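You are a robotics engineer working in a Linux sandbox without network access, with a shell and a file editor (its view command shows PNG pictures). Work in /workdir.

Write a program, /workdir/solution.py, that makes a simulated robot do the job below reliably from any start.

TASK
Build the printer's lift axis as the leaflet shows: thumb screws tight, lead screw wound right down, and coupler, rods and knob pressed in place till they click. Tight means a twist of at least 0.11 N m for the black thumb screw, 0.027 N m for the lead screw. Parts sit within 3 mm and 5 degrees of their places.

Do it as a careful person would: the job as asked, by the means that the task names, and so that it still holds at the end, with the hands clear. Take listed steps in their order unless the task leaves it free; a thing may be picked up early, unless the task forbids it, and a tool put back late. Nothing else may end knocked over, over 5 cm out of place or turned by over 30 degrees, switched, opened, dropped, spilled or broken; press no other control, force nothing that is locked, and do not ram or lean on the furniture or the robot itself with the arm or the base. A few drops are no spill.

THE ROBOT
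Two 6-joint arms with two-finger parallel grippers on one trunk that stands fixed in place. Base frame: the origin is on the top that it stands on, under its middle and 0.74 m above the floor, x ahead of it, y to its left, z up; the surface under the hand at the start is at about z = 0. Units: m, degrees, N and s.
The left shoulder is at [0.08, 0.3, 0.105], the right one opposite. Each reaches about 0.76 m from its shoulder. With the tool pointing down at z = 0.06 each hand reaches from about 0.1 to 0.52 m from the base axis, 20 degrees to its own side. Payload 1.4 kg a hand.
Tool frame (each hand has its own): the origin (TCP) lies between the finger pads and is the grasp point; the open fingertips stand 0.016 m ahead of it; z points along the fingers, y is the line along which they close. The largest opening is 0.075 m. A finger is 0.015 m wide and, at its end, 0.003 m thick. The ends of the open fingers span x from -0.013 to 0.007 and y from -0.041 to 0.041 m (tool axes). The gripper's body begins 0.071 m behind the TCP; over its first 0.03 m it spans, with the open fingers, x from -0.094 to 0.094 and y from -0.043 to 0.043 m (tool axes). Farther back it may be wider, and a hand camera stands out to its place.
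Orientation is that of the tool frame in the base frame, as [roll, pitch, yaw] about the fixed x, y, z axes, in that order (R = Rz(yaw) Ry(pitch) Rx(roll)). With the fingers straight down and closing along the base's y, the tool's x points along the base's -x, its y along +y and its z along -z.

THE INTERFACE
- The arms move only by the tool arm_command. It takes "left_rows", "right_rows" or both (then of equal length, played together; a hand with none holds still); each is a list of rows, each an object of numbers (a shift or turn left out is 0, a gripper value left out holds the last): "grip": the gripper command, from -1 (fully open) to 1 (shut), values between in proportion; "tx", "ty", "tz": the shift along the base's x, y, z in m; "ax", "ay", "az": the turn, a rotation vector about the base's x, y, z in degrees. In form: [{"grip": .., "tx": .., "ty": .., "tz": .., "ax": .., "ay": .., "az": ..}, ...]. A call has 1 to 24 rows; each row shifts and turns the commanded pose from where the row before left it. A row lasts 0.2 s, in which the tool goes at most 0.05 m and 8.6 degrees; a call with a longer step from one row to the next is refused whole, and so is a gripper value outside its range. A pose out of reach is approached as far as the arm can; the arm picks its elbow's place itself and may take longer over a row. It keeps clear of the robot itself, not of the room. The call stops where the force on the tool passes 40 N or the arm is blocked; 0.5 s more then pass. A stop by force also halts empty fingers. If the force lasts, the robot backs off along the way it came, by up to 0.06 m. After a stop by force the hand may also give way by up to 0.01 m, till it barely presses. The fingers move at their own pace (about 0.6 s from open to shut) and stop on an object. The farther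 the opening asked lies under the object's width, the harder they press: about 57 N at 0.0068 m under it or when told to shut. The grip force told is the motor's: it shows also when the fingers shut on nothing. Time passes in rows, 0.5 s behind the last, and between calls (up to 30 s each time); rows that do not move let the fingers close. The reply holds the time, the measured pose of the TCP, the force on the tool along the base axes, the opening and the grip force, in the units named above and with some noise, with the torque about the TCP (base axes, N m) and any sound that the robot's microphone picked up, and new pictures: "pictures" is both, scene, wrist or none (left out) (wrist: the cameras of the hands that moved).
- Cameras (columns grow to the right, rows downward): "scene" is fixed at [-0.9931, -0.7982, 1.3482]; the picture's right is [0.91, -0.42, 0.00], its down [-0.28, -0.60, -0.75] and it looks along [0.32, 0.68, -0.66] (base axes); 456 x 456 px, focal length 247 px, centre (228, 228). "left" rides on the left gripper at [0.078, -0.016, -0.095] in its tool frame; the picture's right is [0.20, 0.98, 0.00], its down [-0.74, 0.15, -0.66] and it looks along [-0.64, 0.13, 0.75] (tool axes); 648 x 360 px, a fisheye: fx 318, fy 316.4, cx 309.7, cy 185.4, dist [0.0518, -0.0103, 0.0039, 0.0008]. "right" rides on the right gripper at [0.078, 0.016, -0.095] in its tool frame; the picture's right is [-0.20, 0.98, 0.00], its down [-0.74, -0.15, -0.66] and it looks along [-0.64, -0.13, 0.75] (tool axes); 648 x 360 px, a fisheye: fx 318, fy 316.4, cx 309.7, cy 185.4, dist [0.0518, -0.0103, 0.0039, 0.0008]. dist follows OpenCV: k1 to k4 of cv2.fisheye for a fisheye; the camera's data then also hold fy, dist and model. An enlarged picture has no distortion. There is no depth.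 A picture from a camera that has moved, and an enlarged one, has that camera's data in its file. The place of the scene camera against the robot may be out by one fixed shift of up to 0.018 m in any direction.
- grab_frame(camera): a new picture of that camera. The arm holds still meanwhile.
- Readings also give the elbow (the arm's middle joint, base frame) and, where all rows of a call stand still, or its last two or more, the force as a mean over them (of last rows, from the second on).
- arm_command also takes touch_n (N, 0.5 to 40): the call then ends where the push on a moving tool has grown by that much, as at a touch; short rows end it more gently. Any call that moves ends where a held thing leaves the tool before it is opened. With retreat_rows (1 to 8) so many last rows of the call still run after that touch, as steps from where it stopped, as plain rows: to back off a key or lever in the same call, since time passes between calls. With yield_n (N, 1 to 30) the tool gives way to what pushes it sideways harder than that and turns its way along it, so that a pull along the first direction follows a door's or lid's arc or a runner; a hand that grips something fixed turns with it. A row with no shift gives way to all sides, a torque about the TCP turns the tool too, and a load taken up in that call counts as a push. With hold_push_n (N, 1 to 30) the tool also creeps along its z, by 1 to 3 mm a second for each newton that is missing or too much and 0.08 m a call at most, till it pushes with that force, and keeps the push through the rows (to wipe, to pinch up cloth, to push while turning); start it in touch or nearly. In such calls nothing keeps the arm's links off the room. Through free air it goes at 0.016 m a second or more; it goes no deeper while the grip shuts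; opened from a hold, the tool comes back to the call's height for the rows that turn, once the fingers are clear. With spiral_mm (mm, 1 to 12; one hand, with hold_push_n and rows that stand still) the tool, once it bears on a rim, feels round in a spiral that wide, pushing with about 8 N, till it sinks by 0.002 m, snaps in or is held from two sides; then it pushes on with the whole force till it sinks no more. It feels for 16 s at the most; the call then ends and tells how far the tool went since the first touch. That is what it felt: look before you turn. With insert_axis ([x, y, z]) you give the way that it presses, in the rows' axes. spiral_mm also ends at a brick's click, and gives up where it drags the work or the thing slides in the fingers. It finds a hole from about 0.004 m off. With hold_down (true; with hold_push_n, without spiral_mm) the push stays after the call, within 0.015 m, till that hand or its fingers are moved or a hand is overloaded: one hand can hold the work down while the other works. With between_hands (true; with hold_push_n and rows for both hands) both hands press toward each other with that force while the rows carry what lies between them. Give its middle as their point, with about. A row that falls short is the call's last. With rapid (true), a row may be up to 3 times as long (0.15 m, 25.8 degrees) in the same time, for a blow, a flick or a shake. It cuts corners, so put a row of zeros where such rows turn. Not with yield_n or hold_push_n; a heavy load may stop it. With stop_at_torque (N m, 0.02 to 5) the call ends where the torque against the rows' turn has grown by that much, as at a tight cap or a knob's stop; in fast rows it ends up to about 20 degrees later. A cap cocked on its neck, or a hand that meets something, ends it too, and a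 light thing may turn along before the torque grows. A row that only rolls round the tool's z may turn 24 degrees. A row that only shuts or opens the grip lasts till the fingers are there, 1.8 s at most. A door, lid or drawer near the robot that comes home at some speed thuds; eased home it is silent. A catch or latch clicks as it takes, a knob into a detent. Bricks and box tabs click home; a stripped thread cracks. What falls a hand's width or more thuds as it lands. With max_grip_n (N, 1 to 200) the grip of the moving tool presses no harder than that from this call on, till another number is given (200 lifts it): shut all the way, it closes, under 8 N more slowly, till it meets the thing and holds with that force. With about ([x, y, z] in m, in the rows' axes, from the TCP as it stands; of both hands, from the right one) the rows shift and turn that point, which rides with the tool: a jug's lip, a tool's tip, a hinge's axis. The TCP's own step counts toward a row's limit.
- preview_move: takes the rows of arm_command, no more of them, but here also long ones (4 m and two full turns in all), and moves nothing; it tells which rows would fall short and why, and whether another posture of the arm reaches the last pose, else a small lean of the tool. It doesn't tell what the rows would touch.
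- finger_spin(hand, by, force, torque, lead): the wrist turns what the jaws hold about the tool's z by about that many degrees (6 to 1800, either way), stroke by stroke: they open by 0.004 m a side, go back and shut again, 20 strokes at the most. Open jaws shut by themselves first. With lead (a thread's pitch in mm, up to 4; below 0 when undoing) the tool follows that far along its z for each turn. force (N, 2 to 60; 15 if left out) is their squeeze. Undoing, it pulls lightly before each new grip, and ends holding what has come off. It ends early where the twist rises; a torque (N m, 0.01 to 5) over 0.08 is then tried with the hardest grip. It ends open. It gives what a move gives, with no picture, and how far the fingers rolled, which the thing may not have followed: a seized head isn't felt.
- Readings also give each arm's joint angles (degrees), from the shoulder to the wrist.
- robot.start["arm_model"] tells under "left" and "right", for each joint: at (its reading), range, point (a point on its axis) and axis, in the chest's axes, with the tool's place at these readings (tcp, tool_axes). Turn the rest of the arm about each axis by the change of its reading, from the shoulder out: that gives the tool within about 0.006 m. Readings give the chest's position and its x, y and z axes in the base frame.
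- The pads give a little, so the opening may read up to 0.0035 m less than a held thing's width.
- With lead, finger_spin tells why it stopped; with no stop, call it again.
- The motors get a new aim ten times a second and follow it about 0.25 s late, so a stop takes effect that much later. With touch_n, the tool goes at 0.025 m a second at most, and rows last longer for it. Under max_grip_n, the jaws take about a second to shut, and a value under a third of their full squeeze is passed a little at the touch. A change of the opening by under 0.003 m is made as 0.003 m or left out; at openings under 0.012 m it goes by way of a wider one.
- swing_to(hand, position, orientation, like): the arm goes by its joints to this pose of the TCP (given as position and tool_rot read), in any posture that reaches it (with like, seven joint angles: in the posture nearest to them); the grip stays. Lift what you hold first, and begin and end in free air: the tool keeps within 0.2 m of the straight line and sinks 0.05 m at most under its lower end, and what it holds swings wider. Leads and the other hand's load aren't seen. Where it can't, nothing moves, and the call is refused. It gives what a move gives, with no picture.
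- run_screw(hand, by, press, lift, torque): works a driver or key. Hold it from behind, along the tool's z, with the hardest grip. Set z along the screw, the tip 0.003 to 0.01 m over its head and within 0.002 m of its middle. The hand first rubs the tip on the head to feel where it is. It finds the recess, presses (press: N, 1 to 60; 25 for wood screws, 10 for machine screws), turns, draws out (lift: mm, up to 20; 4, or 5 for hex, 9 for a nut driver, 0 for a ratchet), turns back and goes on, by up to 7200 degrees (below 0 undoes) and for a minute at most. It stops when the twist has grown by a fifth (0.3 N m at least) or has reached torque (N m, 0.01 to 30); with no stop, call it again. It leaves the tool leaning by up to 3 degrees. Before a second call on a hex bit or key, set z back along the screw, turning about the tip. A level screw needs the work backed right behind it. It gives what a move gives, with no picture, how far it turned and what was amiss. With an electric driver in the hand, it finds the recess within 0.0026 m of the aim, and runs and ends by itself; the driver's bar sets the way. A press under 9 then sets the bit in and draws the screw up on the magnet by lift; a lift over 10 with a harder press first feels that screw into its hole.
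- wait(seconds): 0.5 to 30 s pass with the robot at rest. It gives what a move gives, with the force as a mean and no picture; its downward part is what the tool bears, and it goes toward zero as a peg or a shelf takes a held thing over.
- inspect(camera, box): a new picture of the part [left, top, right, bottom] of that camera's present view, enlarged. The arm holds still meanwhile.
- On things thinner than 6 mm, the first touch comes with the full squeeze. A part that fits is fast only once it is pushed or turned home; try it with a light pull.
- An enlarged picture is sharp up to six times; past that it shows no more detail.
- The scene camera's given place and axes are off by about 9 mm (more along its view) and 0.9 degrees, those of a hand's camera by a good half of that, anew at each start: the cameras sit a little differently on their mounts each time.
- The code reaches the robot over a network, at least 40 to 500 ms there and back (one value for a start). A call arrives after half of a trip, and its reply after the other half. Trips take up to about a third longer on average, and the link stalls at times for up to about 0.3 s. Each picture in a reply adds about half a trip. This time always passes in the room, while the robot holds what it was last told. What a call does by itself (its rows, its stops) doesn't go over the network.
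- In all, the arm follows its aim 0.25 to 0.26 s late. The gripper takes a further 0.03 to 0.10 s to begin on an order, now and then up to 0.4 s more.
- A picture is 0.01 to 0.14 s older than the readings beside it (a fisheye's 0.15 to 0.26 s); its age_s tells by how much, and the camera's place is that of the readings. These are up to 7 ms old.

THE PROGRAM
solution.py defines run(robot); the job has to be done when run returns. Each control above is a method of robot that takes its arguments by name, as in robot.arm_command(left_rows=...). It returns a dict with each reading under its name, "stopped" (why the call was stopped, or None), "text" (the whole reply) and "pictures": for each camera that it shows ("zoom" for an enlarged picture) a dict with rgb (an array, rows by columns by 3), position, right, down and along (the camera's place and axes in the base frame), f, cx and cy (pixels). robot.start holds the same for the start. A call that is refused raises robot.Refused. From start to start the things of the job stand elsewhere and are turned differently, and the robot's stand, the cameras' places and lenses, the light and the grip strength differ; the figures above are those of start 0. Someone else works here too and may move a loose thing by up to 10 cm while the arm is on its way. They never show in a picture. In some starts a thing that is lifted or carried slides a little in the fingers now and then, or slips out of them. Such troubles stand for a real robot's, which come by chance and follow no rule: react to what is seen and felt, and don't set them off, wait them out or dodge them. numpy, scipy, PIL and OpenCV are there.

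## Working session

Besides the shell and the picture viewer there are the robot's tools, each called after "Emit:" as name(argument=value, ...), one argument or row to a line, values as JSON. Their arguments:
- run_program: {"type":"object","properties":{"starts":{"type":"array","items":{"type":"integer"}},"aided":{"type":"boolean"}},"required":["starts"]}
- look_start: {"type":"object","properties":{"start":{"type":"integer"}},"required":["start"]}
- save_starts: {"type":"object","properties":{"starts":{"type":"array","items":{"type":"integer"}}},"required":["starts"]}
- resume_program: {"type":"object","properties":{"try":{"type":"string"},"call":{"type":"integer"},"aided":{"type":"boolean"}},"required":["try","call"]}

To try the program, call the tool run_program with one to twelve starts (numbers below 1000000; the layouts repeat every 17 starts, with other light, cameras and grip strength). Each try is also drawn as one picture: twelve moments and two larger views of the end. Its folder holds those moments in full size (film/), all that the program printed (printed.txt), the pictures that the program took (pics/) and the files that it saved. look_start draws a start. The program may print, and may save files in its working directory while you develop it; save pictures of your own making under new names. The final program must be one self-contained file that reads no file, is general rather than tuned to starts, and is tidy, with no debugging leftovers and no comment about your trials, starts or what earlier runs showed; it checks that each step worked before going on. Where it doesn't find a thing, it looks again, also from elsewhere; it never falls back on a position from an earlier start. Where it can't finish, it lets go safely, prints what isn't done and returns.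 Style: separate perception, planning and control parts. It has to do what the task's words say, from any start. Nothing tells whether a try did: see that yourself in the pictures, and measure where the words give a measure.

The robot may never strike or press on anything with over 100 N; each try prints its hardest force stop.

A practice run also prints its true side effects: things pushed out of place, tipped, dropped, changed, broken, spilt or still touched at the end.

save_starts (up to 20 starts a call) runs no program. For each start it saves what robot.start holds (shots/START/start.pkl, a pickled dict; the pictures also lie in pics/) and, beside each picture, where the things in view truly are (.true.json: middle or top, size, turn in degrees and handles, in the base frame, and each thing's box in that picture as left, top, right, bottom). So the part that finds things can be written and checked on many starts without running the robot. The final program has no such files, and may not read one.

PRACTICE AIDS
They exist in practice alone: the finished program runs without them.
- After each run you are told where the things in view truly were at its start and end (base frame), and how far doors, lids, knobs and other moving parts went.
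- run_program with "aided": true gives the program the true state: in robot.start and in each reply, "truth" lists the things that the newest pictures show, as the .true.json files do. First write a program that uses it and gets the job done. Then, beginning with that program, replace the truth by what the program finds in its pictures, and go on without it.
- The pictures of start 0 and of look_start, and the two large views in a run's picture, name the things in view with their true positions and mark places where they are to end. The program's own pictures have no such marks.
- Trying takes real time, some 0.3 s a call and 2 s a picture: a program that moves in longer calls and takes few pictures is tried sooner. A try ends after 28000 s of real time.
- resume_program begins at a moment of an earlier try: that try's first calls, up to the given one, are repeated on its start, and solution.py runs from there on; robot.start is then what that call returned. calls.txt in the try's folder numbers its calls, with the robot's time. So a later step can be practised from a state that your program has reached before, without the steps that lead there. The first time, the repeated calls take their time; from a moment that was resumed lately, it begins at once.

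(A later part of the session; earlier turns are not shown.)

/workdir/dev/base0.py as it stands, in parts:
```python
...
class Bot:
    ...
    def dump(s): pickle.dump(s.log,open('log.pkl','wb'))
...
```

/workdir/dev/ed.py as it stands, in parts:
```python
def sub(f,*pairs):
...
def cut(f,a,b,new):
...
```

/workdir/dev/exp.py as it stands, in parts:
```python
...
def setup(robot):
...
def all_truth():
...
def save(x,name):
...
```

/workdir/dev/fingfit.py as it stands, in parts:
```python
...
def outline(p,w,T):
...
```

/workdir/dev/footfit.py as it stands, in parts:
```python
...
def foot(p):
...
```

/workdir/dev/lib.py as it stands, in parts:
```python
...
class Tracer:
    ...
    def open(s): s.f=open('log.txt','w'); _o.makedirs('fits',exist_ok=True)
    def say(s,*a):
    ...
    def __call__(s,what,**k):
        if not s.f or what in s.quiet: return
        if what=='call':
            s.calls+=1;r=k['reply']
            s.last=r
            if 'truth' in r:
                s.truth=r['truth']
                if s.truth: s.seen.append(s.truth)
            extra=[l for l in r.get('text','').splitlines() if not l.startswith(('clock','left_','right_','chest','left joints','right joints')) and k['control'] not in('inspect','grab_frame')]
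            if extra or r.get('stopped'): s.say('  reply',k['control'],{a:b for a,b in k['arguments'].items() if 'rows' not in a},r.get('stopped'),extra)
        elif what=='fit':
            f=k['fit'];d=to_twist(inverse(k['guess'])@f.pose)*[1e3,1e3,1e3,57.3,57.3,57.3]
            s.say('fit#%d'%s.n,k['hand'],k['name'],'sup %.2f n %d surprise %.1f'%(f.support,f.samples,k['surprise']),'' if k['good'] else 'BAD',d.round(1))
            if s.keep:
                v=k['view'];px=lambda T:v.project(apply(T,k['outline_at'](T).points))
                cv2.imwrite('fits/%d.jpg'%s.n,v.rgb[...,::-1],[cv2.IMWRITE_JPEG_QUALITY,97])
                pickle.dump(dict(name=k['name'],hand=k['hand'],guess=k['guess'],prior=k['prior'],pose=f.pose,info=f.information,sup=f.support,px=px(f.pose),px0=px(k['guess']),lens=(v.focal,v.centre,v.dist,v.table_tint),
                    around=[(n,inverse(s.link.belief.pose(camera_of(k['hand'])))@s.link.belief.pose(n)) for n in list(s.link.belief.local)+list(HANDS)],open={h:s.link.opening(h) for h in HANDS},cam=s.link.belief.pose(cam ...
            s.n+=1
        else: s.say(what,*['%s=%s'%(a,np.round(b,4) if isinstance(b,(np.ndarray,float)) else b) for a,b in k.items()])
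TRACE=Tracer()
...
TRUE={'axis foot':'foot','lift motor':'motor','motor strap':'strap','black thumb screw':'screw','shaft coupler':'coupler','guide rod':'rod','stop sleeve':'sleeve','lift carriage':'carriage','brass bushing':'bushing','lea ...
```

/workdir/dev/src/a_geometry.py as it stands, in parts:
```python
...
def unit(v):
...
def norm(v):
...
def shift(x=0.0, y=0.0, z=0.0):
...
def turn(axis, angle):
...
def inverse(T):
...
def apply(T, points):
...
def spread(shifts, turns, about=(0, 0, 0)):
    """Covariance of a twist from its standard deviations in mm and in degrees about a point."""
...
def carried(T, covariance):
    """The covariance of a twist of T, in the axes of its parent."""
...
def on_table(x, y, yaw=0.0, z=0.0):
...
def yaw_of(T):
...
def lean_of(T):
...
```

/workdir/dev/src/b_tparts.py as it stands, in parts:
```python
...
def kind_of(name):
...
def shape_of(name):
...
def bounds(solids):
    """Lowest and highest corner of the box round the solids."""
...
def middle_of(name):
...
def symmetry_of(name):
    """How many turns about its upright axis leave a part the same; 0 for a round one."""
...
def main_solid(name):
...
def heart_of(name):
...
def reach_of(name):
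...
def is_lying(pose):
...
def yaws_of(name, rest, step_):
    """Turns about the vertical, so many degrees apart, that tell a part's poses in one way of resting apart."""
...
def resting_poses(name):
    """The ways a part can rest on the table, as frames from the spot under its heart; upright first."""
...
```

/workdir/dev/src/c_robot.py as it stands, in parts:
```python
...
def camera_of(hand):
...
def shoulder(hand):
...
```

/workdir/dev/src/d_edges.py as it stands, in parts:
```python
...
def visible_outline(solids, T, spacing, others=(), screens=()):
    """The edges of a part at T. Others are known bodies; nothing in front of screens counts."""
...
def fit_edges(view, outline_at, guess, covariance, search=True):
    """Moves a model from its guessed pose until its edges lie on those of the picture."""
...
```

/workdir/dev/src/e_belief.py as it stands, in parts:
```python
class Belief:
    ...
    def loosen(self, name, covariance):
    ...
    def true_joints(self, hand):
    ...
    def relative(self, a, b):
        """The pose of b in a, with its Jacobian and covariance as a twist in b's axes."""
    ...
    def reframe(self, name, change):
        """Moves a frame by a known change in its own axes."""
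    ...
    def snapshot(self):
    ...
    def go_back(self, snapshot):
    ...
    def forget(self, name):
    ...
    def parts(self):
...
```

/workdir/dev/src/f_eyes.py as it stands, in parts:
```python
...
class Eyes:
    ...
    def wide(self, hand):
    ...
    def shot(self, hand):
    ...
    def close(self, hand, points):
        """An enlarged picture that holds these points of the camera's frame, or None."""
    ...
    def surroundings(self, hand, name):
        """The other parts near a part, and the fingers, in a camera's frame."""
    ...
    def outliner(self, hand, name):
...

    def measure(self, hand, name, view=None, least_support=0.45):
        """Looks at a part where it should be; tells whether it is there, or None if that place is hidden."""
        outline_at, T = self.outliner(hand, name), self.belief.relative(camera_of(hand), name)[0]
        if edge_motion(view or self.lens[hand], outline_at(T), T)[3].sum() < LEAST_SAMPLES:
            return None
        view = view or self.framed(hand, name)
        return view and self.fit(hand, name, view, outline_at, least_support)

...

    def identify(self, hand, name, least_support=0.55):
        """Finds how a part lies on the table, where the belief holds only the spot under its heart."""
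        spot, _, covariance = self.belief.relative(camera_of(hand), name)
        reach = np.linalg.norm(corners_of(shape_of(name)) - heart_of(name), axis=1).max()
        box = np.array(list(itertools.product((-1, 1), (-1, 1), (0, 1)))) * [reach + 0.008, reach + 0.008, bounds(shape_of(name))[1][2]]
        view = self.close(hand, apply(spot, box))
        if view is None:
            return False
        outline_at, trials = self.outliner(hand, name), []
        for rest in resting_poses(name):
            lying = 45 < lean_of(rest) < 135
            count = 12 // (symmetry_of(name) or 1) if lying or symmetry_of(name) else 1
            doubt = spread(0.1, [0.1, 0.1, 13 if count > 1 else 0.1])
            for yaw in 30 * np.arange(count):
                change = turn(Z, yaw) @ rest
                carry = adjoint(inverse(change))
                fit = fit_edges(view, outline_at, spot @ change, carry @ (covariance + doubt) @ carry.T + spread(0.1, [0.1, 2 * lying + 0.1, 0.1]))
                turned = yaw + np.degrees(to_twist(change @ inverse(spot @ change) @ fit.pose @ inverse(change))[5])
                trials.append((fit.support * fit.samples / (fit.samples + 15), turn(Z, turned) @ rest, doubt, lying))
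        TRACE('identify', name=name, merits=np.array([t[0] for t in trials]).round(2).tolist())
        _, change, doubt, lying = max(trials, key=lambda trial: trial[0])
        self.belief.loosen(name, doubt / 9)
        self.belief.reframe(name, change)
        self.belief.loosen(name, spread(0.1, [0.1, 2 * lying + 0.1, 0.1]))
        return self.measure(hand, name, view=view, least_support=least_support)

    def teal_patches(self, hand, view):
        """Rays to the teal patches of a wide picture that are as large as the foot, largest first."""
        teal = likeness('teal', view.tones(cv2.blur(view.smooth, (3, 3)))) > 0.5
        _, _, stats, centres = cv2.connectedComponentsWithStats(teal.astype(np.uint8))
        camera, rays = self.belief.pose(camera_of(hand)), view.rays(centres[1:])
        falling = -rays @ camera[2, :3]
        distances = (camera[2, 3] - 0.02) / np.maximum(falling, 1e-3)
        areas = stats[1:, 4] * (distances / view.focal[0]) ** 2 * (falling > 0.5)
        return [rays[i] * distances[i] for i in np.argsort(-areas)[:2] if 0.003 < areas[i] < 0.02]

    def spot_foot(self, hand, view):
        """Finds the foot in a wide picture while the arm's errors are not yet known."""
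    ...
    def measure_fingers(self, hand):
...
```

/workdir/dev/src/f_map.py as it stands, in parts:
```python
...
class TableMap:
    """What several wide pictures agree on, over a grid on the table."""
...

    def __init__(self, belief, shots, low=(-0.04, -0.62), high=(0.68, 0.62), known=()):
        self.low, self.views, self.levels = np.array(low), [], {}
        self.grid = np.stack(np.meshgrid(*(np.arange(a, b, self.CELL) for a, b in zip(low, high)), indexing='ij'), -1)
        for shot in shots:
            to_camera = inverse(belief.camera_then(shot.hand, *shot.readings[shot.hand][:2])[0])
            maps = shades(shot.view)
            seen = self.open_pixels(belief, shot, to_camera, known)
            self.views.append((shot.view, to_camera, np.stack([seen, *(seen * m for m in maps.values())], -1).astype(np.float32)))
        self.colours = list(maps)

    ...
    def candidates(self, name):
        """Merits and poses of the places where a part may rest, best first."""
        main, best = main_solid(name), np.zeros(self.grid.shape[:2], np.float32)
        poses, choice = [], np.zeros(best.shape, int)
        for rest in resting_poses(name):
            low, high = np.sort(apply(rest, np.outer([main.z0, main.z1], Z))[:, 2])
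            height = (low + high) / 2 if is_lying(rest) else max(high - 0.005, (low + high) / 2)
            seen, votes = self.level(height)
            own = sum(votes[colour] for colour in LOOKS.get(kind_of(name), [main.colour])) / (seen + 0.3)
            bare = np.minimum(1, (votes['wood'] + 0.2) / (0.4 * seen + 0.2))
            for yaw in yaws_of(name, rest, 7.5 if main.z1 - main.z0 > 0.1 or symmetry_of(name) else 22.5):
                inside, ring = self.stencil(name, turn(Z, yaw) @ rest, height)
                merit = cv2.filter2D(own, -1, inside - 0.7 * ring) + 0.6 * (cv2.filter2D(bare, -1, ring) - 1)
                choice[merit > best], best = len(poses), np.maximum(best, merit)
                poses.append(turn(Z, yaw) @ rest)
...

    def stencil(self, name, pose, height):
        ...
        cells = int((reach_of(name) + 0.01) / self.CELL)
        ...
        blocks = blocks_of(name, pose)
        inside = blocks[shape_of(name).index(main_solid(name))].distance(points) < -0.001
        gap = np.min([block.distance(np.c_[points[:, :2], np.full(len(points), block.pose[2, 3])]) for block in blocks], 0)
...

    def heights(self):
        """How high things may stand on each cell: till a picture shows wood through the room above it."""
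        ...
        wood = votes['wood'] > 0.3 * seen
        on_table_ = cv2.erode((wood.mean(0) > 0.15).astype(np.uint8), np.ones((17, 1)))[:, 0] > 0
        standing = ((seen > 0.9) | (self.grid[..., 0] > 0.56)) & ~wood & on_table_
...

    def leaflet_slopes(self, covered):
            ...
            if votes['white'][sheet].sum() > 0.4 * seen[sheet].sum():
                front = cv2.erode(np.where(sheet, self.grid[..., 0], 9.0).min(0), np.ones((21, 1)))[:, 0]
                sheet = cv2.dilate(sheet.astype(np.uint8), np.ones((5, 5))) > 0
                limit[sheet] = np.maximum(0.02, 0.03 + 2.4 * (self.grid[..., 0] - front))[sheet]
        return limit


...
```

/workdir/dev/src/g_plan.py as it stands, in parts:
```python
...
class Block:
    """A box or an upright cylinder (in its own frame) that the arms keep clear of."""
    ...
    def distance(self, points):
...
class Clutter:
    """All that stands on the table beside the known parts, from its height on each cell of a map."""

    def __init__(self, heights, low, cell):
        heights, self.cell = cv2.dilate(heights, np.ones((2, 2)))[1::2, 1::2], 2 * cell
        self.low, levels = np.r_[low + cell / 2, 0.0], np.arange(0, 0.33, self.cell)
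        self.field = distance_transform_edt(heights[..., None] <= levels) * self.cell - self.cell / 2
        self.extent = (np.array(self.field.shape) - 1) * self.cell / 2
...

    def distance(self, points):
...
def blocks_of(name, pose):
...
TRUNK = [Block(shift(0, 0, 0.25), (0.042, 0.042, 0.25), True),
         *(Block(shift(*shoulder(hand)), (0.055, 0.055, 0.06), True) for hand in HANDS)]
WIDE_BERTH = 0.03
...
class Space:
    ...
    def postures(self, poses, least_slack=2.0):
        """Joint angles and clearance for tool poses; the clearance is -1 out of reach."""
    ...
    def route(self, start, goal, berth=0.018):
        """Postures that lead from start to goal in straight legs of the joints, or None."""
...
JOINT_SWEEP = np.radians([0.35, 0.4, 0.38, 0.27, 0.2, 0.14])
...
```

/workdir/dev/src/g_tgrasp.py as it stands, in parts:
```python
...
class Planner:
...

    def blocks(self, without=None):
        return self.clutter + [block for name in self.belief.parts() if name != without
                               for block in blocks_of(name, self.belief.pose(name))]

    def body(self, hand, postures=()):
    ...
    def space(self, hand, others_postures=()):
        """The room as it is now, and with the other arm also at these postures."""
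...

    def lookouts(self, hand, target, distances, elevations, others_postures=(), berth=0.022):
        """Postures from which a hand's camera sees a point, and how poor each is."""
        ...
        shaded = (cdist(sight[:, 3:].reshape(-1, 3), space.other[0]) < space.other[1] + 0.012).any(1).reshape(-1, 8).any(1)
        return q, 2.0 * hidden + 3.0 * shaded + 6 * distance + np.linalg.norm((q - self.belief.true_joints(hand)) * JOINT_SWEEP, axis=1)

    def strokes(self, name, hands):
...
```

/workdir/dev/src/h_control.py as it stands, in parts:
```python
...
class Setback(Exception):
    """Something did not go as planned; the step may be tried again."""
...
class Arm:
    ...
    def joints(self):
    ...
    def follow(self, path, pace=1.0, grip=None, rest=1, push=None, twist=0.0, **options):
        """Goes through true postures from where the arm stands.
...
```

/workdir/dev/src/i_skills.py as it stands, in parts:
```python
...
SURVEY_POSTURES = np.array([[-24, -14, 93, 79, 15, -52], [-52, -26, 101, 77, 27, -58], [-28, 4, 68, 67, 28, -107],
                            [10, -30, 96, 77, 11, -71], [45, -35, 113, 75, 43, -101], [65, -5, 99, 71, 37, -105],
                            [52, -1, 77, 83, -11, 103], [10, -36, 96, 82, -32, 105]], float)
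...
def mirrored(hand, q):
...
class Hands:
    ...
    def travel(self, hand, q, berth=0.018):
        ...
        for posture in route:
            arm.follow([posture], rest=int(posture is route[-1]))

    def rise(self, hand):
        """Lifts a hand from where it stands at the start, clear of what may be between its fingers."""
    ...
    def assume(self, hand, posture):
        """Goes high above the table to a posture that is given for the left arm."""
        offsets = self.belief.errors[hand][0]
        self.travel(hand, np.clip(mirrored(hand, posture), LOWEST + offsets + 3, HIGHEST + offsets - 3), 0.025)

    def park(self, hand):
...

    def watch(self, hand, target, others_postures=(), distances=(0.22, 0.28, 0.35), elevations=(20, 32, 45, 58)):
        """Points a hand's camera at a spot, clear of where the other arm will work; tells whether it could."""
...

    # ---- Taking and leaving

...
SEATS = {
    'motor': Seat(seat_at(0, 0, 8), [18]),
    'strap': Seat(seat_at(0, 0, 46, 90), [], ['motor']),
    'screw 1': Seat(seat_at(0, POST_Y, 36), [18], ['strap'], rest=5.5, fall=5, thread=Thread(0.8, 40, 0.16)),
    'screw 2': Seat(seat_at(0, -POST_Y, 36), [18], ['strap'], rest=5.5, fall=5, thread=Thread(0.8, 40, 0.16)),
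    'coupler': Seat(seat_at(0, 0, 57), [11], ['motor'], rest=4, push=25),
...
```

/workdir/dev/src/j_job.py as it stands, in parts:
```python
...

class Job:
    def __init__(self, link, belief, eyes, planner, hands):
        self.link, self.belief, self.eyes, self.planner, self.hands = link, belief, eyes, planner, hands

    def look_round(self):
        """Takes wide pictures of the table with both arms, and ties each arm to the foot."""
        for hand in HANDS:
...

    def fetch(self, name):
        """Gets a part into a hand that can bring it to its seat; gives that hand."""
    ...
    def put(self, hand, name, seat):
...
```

View /tmp/a.png

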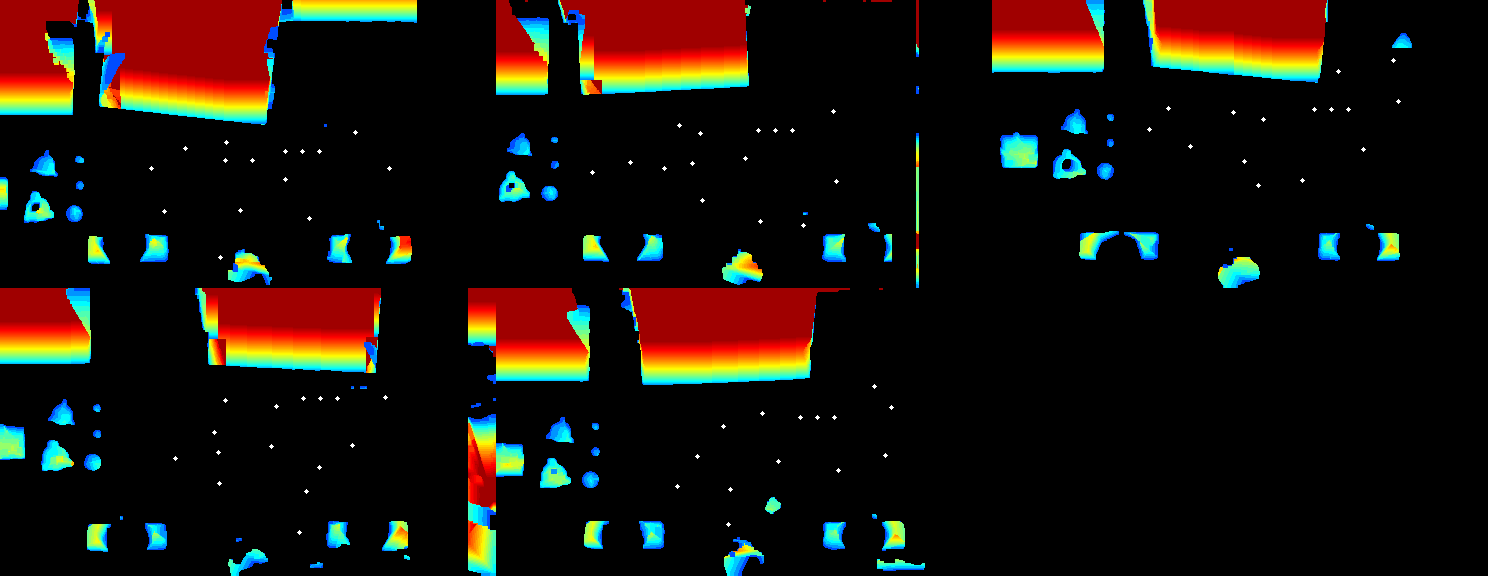

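```bash
cd /workdir/dev; python3 - <<'E'
from ed import *
sub('f_map.py',"""        main, best = main_solid(name), np.zeros(self.grid.shape[:2], np.float32)
""","""        main, best = main_solid(name), np.zeros(self.grid.shape[:2], np.float32)
        broad = [solid for solid in shape_of(name) if np.ptp(solid.outline[:, 0]) > 0.8 * np.ptp(main.outline[:, 0])]
""","np.outer([main.z0, main.z1], Z))","np.outer([broad[0].z0, broad[-1].z1], Z))",
"inside = blocks[shape_of(name).index(main_solid(name))].distance(points) < -0.001","inside = np.min([block.distance(points) for block in blocks], 0) < -0.001",
"cv2.erode((wood.mean(0) > 0.15).astype(np.uint8), np.ones((17, 1)))[:, 0] > 0","cv2.erode((wood[np.abs(self.grid[:, 0, 0] - 0.22) < 0.12].mean(0) > 0.3).astype(np.uint8), np.ones((21, 1)))[:, 0] > 0",
"""                front = cv2.erode(np.where(sheet, self.grid[..., 0], 9.0).min(0), np.ones((21, 1)))[:, 0]
                sheet = cv2.dilate(sheet.astype(np.uint8), np.ones((5, 5))) > 0
""","""                sheet = covered & (cv2.dilate(sheet.astype(np.uint8), np.ones((9, 41))) > 0)
                front = cv2.erode(np.where(sheet, self.grid[..., 0], 9.0).min(0), np.ones((21, 1)))[:, 0]
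""")
sub('g_plan.py',"""         *(Block(shift(*shoulder(hand)), (0.055, 0.055, 0.06), True) for hand in HANDS)]""",
"""         Block(np.eye(4), (0.062, 0.062, 0.015), True),
         *(Block(shift(*shoulder(hand)), (0.055, 0.055, 0.06), True) for hand in HANDS),
         *(Block(shift(*shoulder(hand)), (0.038, 0.102, 0.012)) for hand in HANDS)]""",
"""    def __init__(self, heights, low, cell):
        heights, self.cell = cv2.dilate(heights, np.ones((2, 2)))[1::2, 1::2], 2 * cell
        self.low, levels = np.r_[low + cell / 2, 0.0], np.arange(0, 0.33, self.cell)
""","""    def __init__(self, table):
        ground = np.c_[table.grid.reshape(-1, 2), np.zeros(table.grid.size // 2)]
        own = np.min([block.distance(ground) for block in TRUNK], 0).reshape(table.grid.shape[:2]) < 0.025
        heights, self.cell = cv2.dilate(table.heights() * ~own, np.ones((2, 2)))[1::2, 1::2], 2 * table.CELL
        self.low, levels = np.r_[table.low + table.CELL / 2, 0.0], np.arange(0, 0.33, self.cell)
""")
cut('f_eyes.py','    def identify(','    def teal_patches(','''    def trial(self, hand, name, view, outline_at, change, doubt):
        """Fits a part as if it stood changed from where the belief has it, and leaves the belief as it is."""
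        pose, _, covariance = self.belief.relative(camera_of(hand), name)
        return fit_edges(view, outline_at, pose @ change, carried(inverse(change), covariance) + doubt)

    def identify(self, hand, name, least_support=0.55):
        """Finds how a part lies on the table, where the belief holds only the spot under its heart."""
        spot, reach = self.belief.relative(camera_of(hand), name)[0], reach_of(name) + 0.008
        box = np.array(list(itertools.product((-1, 1), (-1, 1), (0, 1)))) * [reach, reach, bounds(shape_of(name))[1][2]]
        view = self.close(hand, apply(spot, box))
        if view is None:
            return False
        outline_at, trials = self.outliner(hand, name), []
        for rest in resting_poses(name):
            yaws = yaws_of(name, rest, 30)
            doubt = carried(inverse(rest), spread(0.1, [0.1, 0.1, 13 if len(yaws) > 1 else 0.1]))
            doubt += spread(0.1, [0.1, 2 * is_lying(rest) + 0.1, 0.1], heart_of(name))
            for yaw in yaws:
                fit = self.trial(hand, name, view, outline_at, turn(Z, yaw) @ rest, doubt)
                turned = yaw_of(inverse(spot) @ fit.pose @ inverse(rest)) if len(yaws) > 1 else 0.0
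                trials.append((fit.support * fit.samples / (fit.samples + 15), turn(Z, turned) @ rest, doubt))
        TRACE('identify', name=name, merits=sorted([(round(t[0], 2), round(lean_of(t[1])), round(yaw_of(t[1]))) for t in trials])[::-1][:4])
        _, change, doubt = max(trials, key=lambda trial: trial[0])
        self.belief.reframe(name, change)
        self.belief.loosen(name, doubt / 3)
        return self.measure(hand, name, view=view, least_support=least_support)

    def choose(self, hand, name, places, view, least_support=0.55):
        """Finds a part at the best fitting of some places on its parent; the belief holds it at the parent's origin."""
        doubt = spread([0.4, 0.4, 0.6], [0.8, 0.8, 0.01])
        others = [(shape_of(other), self.belief.relative(camera_of(hand), other)[0]) for other in self.belief.parts() if other != name]
        outline_at = lambda T: visible_outline(shape_of(name), T, 0.0015, others, self.surroundings(hand, name)[1])
        fits = [self.trial(hand, name, view, outline_at, place, doubt) for place in places]
        TRACE('choose', name=name, merits=[(round(fit.support, 2), fit.samples) for fit in fits])
        self.belief.reframe(name, places[int(np.argmax([fit.support * fit.samples / (fit.samples + 15) for fit in fits]))])
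        self.belief.loosen(name, doubt)
        return self.measure(hand, name, view=view, least_support=least_support)

''')
sub('j_job.py',"class Job:\n    def __init__(self, link, belief, eyes, planner, hands):\n        self.link, self.belief, self.eyes, self.planner, self.hands = link, belief, eyes, planner, hands\n","@@")
cut('j_job.py','@@','    def fetch(','''class Job:
    def __init__(self, link, belief, eyes, planner, hands):
        self.link, self.belief, self.eyes, self.planner, self.hands = link, belief, eyes, planner, hands
        self.finder = Finder(hands)

''')
open('src/j_find.py','w').write('''

# The parts that lie loose on the table, the larger ones first, and how deep the others stand in the stand's holes.
LOOSE = ('stand', 'carriage', 'top block', 'strap', 'motor', 'knob', 'coupler', 'bushing 1', 'bushing 2', 'sleeve 1', 'sleeve 2')
RACKED = {'rod 1': 0.005, 'rod 2': 0.005, 'lead screw': 0.005, 'screw 1': 0.0098, 'screw 2': 0.0098}
HOLES = np.array([-84, -42, 0, 42, 84]) * MM


class Finder:
    """Finds the parts: roughly in wide pictures from several places, then exactly in a close one."""

    def __init__(self, hands):
        self.hands, self.belief, self.eyes, self.planner = hands, hands.belief, hands.eyes, hands.planner
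        self.sightings = {hand: [] for hand in HANDS}

    def survey(self):
        """Learns the arms' errors, the places of all parts, and what else stands on the table."""
        for hand in HANDS:
            self.hands.rise(hand)
        shots = self.look_round()
        if 'foot' not in self.belief.local:
            shots += self.look_round(-12)
        if 'foot' not in self.belief.local:
            raise Setback('the foot is not to be seen')
        for hand in HANDS:
            self.calibrate(hand, 4)
        table = TableMap(self.belief, shots, known=['foot'])
        for name in LOOSE:
            for pose in self.candidates(table, name)[:1]:
                self.belief.put(name, 'base', pose, spread(5, 5))
        tall = [Block(self.belief.pose(name), (0.11, 0.022, 0.18)) for name in self.belief.parts() if name == 'stand']
        self.planner.clutter = [Clutter(TableMap(self.belief, shots, known=self.belief.parts())), *tall]
        for hand in HANDS:
            self.calibrate(hand, 8)
        table = TableMap(self.belief, shots, known=['foot'])
        for name in sorted(set(LOOSE) & set(self.belief.parts()), key=lambda name: -self.belief.pose(name)[1, 3]):
            self.find_among(name, self.candidates(table, name, self.belief.pose(name)[:3, 3]))
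        self.empty_stand()
        for name in SEATS:
            if name not in self.belief.local:
                self.find_among(name, self.candidates(table, name))
        self.planner.clutter = [Clutter(TableMap(self.belief, shots, known=self.belief.parts()))]
        TRACE('survey', shots=shots)

    def look_round(self, turned=0):
        """Wide pictures of the whole table from high above it."""
        shots = []
        for hand in HANDS[::-1]:
            self.hands.park(OTHER[hand])
            if not self.sightings[hand]:
                self.eyes.measure_fingers(hand)
            for posture in SURVEY_POSTURES:
                self.hands.assume(hand, posture + [turned, 0, 0, 0, 0, 0])
                shots.append(self.eyes.shot(hand))
                if len(self.sightings[hand]) < 8:
                    self.sight_foot(hand, shots[-1].view)
        return shots

    def sight_foot(self, hand, view=None):
        if self.sightings[hand]:
            seen = self.eyes.measure(hand, 'foot', least_support=0.55)
        else:
            seen = self.eyes.spot_foot(hand, view or self.eyes.wide(hand))
        if seen:
            self.sightings[hand].append(self.belief.true_joints(hand))

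    def calibrate(self, hand, count):
        """Looks at the foot from postures unlike those so far, till it has been seen so often."""
        target, tried = apply(self.belief.pose('foot'), 0.02 * Z), list(self.sightings[hand])
        while len(self.sightings[hand]) < count and len(tried) < count + 6:
            self.hands.park(OTHER[hand])
            q, cost = self.planner.lookouts(hand, target, (0.2, 0.26, 0.32, 0.39, 0.46), (40, 52, 64, 76), berth=0.0295)
            if not self.hands.take_post(hand, q, cost - (cdist(q, tried).min(1) / 25 if tried else 0)):
                break
            tried.append(self.belief.true_joints(hand))
            self.sight_foot(hand)

    def candidates(self, table, name, near=None):
        """Poses at which the map suggests a part and nothing else is known; the kit lies round its foot."""
        near, blocks = self.belief.pose('foot')[:3, 3] if near is None else near, TRUNK + self.planner.parts(name)
        found = []
        for merit, pose in table.candidates(name):
            heart = apply(pose, heart_of(name))
            if min(block.distance(np.array([[*heart[:2], block.pose[2, 3]]]))[0] for block in blocks) > 0.004:
                found.append((0.5 * norm(heart - near) - merit, pose))
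        return [pose for _, pose in sorted(found, key=lambda candidate: candidate[0])]

    def find_among(self, name, poses):
        """Looks closely at the likeliest of some poses, each from up to two places; true when the part is found."""
        for pose in poses[:3]:
            heart, tried = apply(pose, heart_of(name)), []
            for _ in range(2):
                self.belief.put(name, 'base', pose, spread(5, 5))
                hand = self.view_of(heart, tried, (0.17, 0.21, 0.26, 0.32) if reach_of(name) < 0.1 else (0.28, 0.34))
                self.belief.put(name, 'base', on_table(*heart[:2], yaw_of(pose) * bool(symmetry_of(name))), spread([5, 5, 0.3], 0.05))
                before = self.belief.snapshot()
                if hand and self.eyes.identify(hand, name):
                    return True
                self.belief.go_back(before)
        self.belief.forget(name)
        return False

    def view_of(self, target, tried, distances, elevations=(42, 54, 66)):
        """Points the handier camera at a spot from a place not yet tried; gives its hand."""
        for hand in sorted(HANDS, key=lambda hand: norm(target - shoulder(hand))):
            self.hands.park(OTHER[hand])
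            q, cost = self.planner.lookouts(hand, target, distances, elevations, tried=tried)
            if self.hands.take_post(hand, q, cost):
                tried.append(self.belief.pose(camera_of(hand))[:3, 3])
                return hand
        return None

    def empty_stand(self):
        """Finds which parts stand in the stand's holes."""
        if 'stand' not in self.belief.local:
            return
        tried, free = [], list(HOLES)
        for _ in range(2):
            hand = self.view_of(apply(self.belief.pose('stand'), 0.05 * Z), tried, (0.28, 0.33, 0.38), (30, 38, 46))
            stand = self.belief.relative(camera_of(hand), 'stand')[0]
            view = self.eyes.close(hand, apply(stand, list(itertools.product((-0.115, 0.115), (-0.025, 0.025), (0, 0.18)))))
            self.eyes.measure(hand, 'stand', view)
            for name in [name for name in RACKED if name not in self.belief.local]:
                self.belief.put(name, 'stand', np.eye(4), spread(0.01, 0.01))
                if self.eyes.choose(hand, name, [shift(hole, 0, RACKED[name]) for hole in free], view):
                    free.remove(min(free, key=lambda hole: abs(hole - self.belief.local[name][0, 3])))
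                else:
                    self.belief.forget(name)
            if len(free) <= 2 and all(name in self.belief.local for name in list(RACKED)[:3]):
                break

    def search(self, name):
        """Finds a part again: first round the place where it was last, then all over the table."""
        last = apply(self.belief.pose(name), heart_of(name)) * [1, 1, 0] if name in self.belief.local else None
        self.belief.forget(name)
        clutter = self.planner.clutter
        try:
            for everywhere in (False, False, True) if last is not None else (True,):
                if everywhere:
                    self.planner.clutter = clutter + [Block(shift(0.3, 0, 0), (1, 1, 0.065))]
                    shots = self.look_round()
                else:
                    self.planner.clutter = clutter + [Block(shift(*last), (0.14, 0.14, 0.065), True)]
                    shots, tried = [], []
                    for _ in range(3):
                        hand = self.view_of(last, tried, (0.28, 0.33), (50, 62, 74))
                        shots += [self.eyes.shot(hand)] if hand else []
                self.planner.clutter = clutter
                table = TableMap(self.belief, shots, known=self.belief.parts())
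                poses = [pose for pose in self.candidates(table, name, last)
                         if clutter[0].distance(apply(pose, heart_of(name))[None] * [1, 1, 0])[0] > 0]
                if self.find_among(name, poses):
                    return
        finally:
            self.planner.clutter = clutter
        raise Setback(f'the {name} is not to be found')
''')
sub('g_tgrasp.py','''    def blocks(self, without=None):
        return self.clutter + [block for name in self.belief.parts() if name != without
                               for block in blocks_of(name, self.belief.pose(name))]
''','''    def parts(self, without=None):
        return [block for name in self.belief.parts() if name != without for block in blocks_of(name, self.belief.pose(name))]

    def blocks(self, without=None):
        return self.clutter + self.parts(without)
''','others_postures=(), berth=0.022):','others_postures=(), berth=0.022, tried=()):',
'''        return q, 2.0 * hidden + 3.0 * shaded + 6 * distance + np.linalg.norm((q - self.belief.true_joints(hand)) * JOINT_SWEEP, axis=1)
''','''        cost = 2.0 * hidden + 3.0 * shaded + 6 * distance + np.linalg.norm((q - self.belief.true_joints(hand)) * JOINT_SWEEP, axis=1)
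        for place in tried:
            cost += 3 * np.exp(-(np.linalg.norm(unit(eye - target) - unit(place - target), axis=1) / 0.5) ** 2)
        return q, cost
''')
cut('i_skills.py','    def watch(self','    # ---- Taking','''    def take_post(self, hand, postures, costs):
        """Goes to the best of some postures that can be reached; tells whether there was one."""
        for best in np.argsort(costs)[:4]:
            if self.planner.space(hand).route(self.arms[hand].joints(), postures[best]) is not None:
                self.travel(hand, postures[best])
                return True
        return False

    def watch(self, hand, target, others_postures):
        """Points a hand's camera at a spot, clear of where the other arm will work; tells whether it could."""
        return self.take_post(hand, *self.planner.lookouts(hand, target, (0.22, 0.28, 0.35), (20, 32, 45, 58), others_postures))

''')
sub('i_skills.py',"""        self.travel(hand, np.clip(mirrored(hand, posture), LOWEST + offsets + 3, HIGHEST + offsets - 3), 0.025)
""","""        q = np.clip(mirrored(hand, posture), LOWEST + offsets + 3, HIGHEST + offsets - 3)
        if np.abs(q - self.arms[hand].joints()).max() > 6:
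            self.travel(hand, q, 0.025)
""","arm.follow([posture], rest=int(posture is route[-1]))","arm.follow([posture], rest=int(np.array_equal(posture, q)))")
sub('f_eyes.py',"def measure(self, hand, name, view=None","def measure(self, hand, name, view=None")
sub('f_map.py',"low=(-0.04, -0.62), high=(0.68, 0.62), known=()):\n        self.low, self.views, self.levels = np.array(low), [], {}","known):\n        low, high = (-0.04, -0.62), (0.68, 0.62)\n        self.low, self.views, self.levels = np.array(low), [], {}")
sub('lib.py',"        elif what=='fit':","        elif what=='survey': pickle.dump(dict(shots=k['shots'],b=s.link.belief.__dict__,truth=s.seen),open('log.pkl','wb'))\n        elif what=='fit':")
open('exp.py','a').write('''def compare(x):
    b=x.belief;tr=all_truth();out=[]
    for n in b.parts():
        p=apply(b.pose(n),middle_of(n));c=[t for t in tr if TRUE.get(t['name'])==kind_of(n)]
        if c: t=min(c,key=lambda t:norm(t['centre']-p));out.append('%s %s %d/%d'%(n,((p-t['centre'])*1e3).round().astype(int).tolist(),lean_of(b.pose(n)),t['tilt']))
    TRACE.say('COMPARE',' | '.join(out),'ABSENT',[n for n in SEATS if n not in b.local])
''')
E
cat > /workdir/solution.py <<'E'
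import sys; sys.path.insert(0,'/workdir/dev')
from exp import *
def run(robot):
    x=setup(robot);TRACE.quiet=('settle',);TRACE.seen.append(robot.start['truth'])
    x.job.finder.survey();compare(x);save(x,'survey')
E
```

```text
(no output)
```

Emit:
run_program(
  starts=[3,10],
  aided=true,
)

```text
start 3: the program ran to its end; ended at 180 s after 109 calls; force stops 0; side effects: none; picture: runs/024_start3/film.png
truly, at the start (base frame, m): axis foot middle [0.283, -0.061, 0.023], turned -80.0 degrees; lift motor middle [0.391, 0.055, 0.03], turned -92.0 degrees; motor strap middle [0.255, 0.181, 0.004], turned -116.0 degrees; stop sleeve middle [0.231, -0.181, 0.03], turned -173.0 degrees; stop sleeve middle [0.191, 0.071, 0.03], turned -48.0 degrees; brass bushing middle [0.386, -0.072, 0.012], turned 156.0 degrees; lift carriage middle [0.284, -0.264, 0.01], turned -143.0 degrees; top block middle [0.067, -0.129, 0.009], turned -137.0 degrees; black thumb screw middle [0.412, -0.262, 0.026], turned 90.0 degrees; guide rod middle [0.412, -0.136, 0.09], turned 90.0 degrees; black thumb screw middle [0.406, -0.354, 0.009], turned -76.0 degrees; guide rod middle [0.412, -0.178, 0.09], turned 90.0 degrees; shaft coupler middle [0.268, 0.073, 0.01], turned 39.0 degrees; lead screw middle [0.412, -0.22, 0.073], turned 90.0 degrees; jog knob middle [0.318, 0.083, 0.009], turned 126.0 degrees; filament drive wheel middle [0.38, 0.372, 0.009], turned 90.0 degrees
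truly, at the end (base frame, m): axis foot middle [0.283, -0.061, 0.023], turned -80.0 degrees; lift motor middle [0.391, 0.055, 0.03], turned -92.0 degrees; motor strap middle [0.255, 0.181, 0.004], turned -116.0 degrees; stop sleeve middle [0.231, -0.181, 0.03], turned -173.0 degrees; brass bushing middle [0.17, -0.144, 0.012], turned 88.0 degrees; stop sleeve middle [0.191, 0.071, 0.03], turned -48.0 degrees; brass bushing middle [0.386, -0.072, 0.012], turned 156.0 degrees; lift carriage middle [0.284, -0.264, 0.01], turned -143.0 degrees; top block middle [0.067, -0.129, 0.009], turned -137.0 degrees; black thumb screw middle [0.412, -0.262, 0.026], turned 90.0 degrees; guide rod middle [0.412, -0.136, 0.09], turned 90.0 degrees; black thumb screw middle [0.406, -0.354, 0.009], turned -76.0 degrees; guide rod middle [0.412, -0.178, 0.09], turned 90.0 degrees; lead screw middle [0.412, -0.22, 0.073], turned 90.0 degrees; jog knob middle [0.318, 0.083, 0.009], turned 126.0 degrees; ring gear middle [0.264, 0.476, 0.015], turned -82.0 degrees

start 10: the program ran to its end; ended at 324 s after 157 calls; force stops 0; side effects: none; picture: runs/024_start10/film.png
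truly, at the start (base frame, m): axis foot middle [0.245, -0.085, 0.023], turned -101.0 degrees; motor strap middle [0.18, 0.171, 0.004], turned -101.0 degrees; stop sleeve middle [0.432, -0.326, 0.03], turned -118.0 degrees; stop sleeve middle [0.365, -0.042, 0.03], turned -116.0 degrees; lift carriage middle [0.262, -0.354, 0.01], turned -31.0 degrees; top block middle [0.224, -0.233, 0.009], turned -163.0 degrees; black thumb screw middle [0.418, -0.24, 0.009], turned -160.0 degrees; guide rod middle [0.362, -0.136, 0.09], turned 90.0 degrees; black thumb screw middle [0.38, -0.375, 0.009], turned -90.0 degrees; guide rod middle [0.362, -0.178, 0.09], turned 90.0 degrees; shaft coupler middle [0.333, 0.055, 0.01], turned -90.0 degrees; lead screw middle [0.362, -0.22, 0.073], turned 90.0 degrees; jog knob middle [0.258, 0.119, 0.009], turned -17.0 degrees; filament drive wheel middle [0.33, 0.372, 0.009], turned 90.0 degrees; output bearing middle [0.267, 0.372, 0.004], turned 90.0 degrees; gearbox cover middle [0.324, 0.459, 0.007], turned -100.0 degrees
truly, at the end (base frame, m): axis foot middle [0.245, -0.085, 0.023], turned -101.0 degrees; lift motor middle [0.132, -0.071, 0.03], turned -133.0 degrees; motor strap middle [0.18, 0.171, 0.004], turned -101.0 degrees; stop sleeve middle [0.432, -0.326, 0.03], turned -118.0 degrees; brass bushing middle [0.175, 0.034, 0.012], turned 88.0 degrees; stop sleeve middle [0.365, -0.042, 0.03], turned -116.0 degrees; brass bushing middle [0.084, 0.041, 0.012], turned -138.0 degrees; lift carriage middle [0.262, -0.354, 0.01], turned -31.0 degrees; top block middle [0.224, -0.233, 0.009], turned -163.0 degrees; black thumb screw middle [0.439, -0.299, 0.009], turned -160.0 degrees; guide rod middle [0.362, -0.136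, 0.09], turned 90.0 degrees; black thumb screw middle [0.38, -0.375, 0.009], turned -90.0 degrees; guide rod middle [0.362, -0.178, 0.09], turned 90.0 degrees; shaft coupler middle [0.333, 0.055, 0.01], turned -90.0 degrees; lead screw middle [0.362, -0.22, 0.073], turned 90.0 degrees; jog knob middle [0.258, 0.119, 0.009], turned -17.0 degrees
```

```bash
cd /workdir; wc -l dev/src/* dev/*.py; ls runs | tail -8
```

```text
   137 dev/src/a_geometry.py
   116 dev/src/b_shapes.py
   111 dev/src/b_tparts.py
   163 dev/src/c_robot.py
   259 dev/src/d_edges.py
   160 dev/src/e_belief.py
   205 dev/src/f_eyes.py
   137 dev/src/f_map.py
   179 dev/src/g_plan.py
   257 dev/src/g_tgrasp.py
   194 dev/src/h_control.py
   333 dev/src/i_skills.py
   156 dev/src/j_find.py
    54 dev/src/j_job.py
    94 dev/base0.py
    31 dev/dimfit.py
    42 dev/dims2.py
    10 dev/ed.py
    36 dev/errfit.py
    34 dev/errfit2.py
    94 dev/exp.py
   139 dev/exp_old.py
    47 dev/fingfit.py
    38 dev/footfit.py
    13 dev/fv.py
    19 dev/ident.py
    14 dev/ident2.py
    14 dev/kin.py
    24 dev/lay.py
    54 dev/lib.py
    13 dev/ml.py
    20 dev/mont.py
    17 dev/plancheck.py
    18 dev/reach.py
    12 dev/sv.py
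    36 dev/svposes.py
  3280 total
021_start0
021_start1
021_start2
022_start10
022_start3
023_start10
024_start10
024_start3
```

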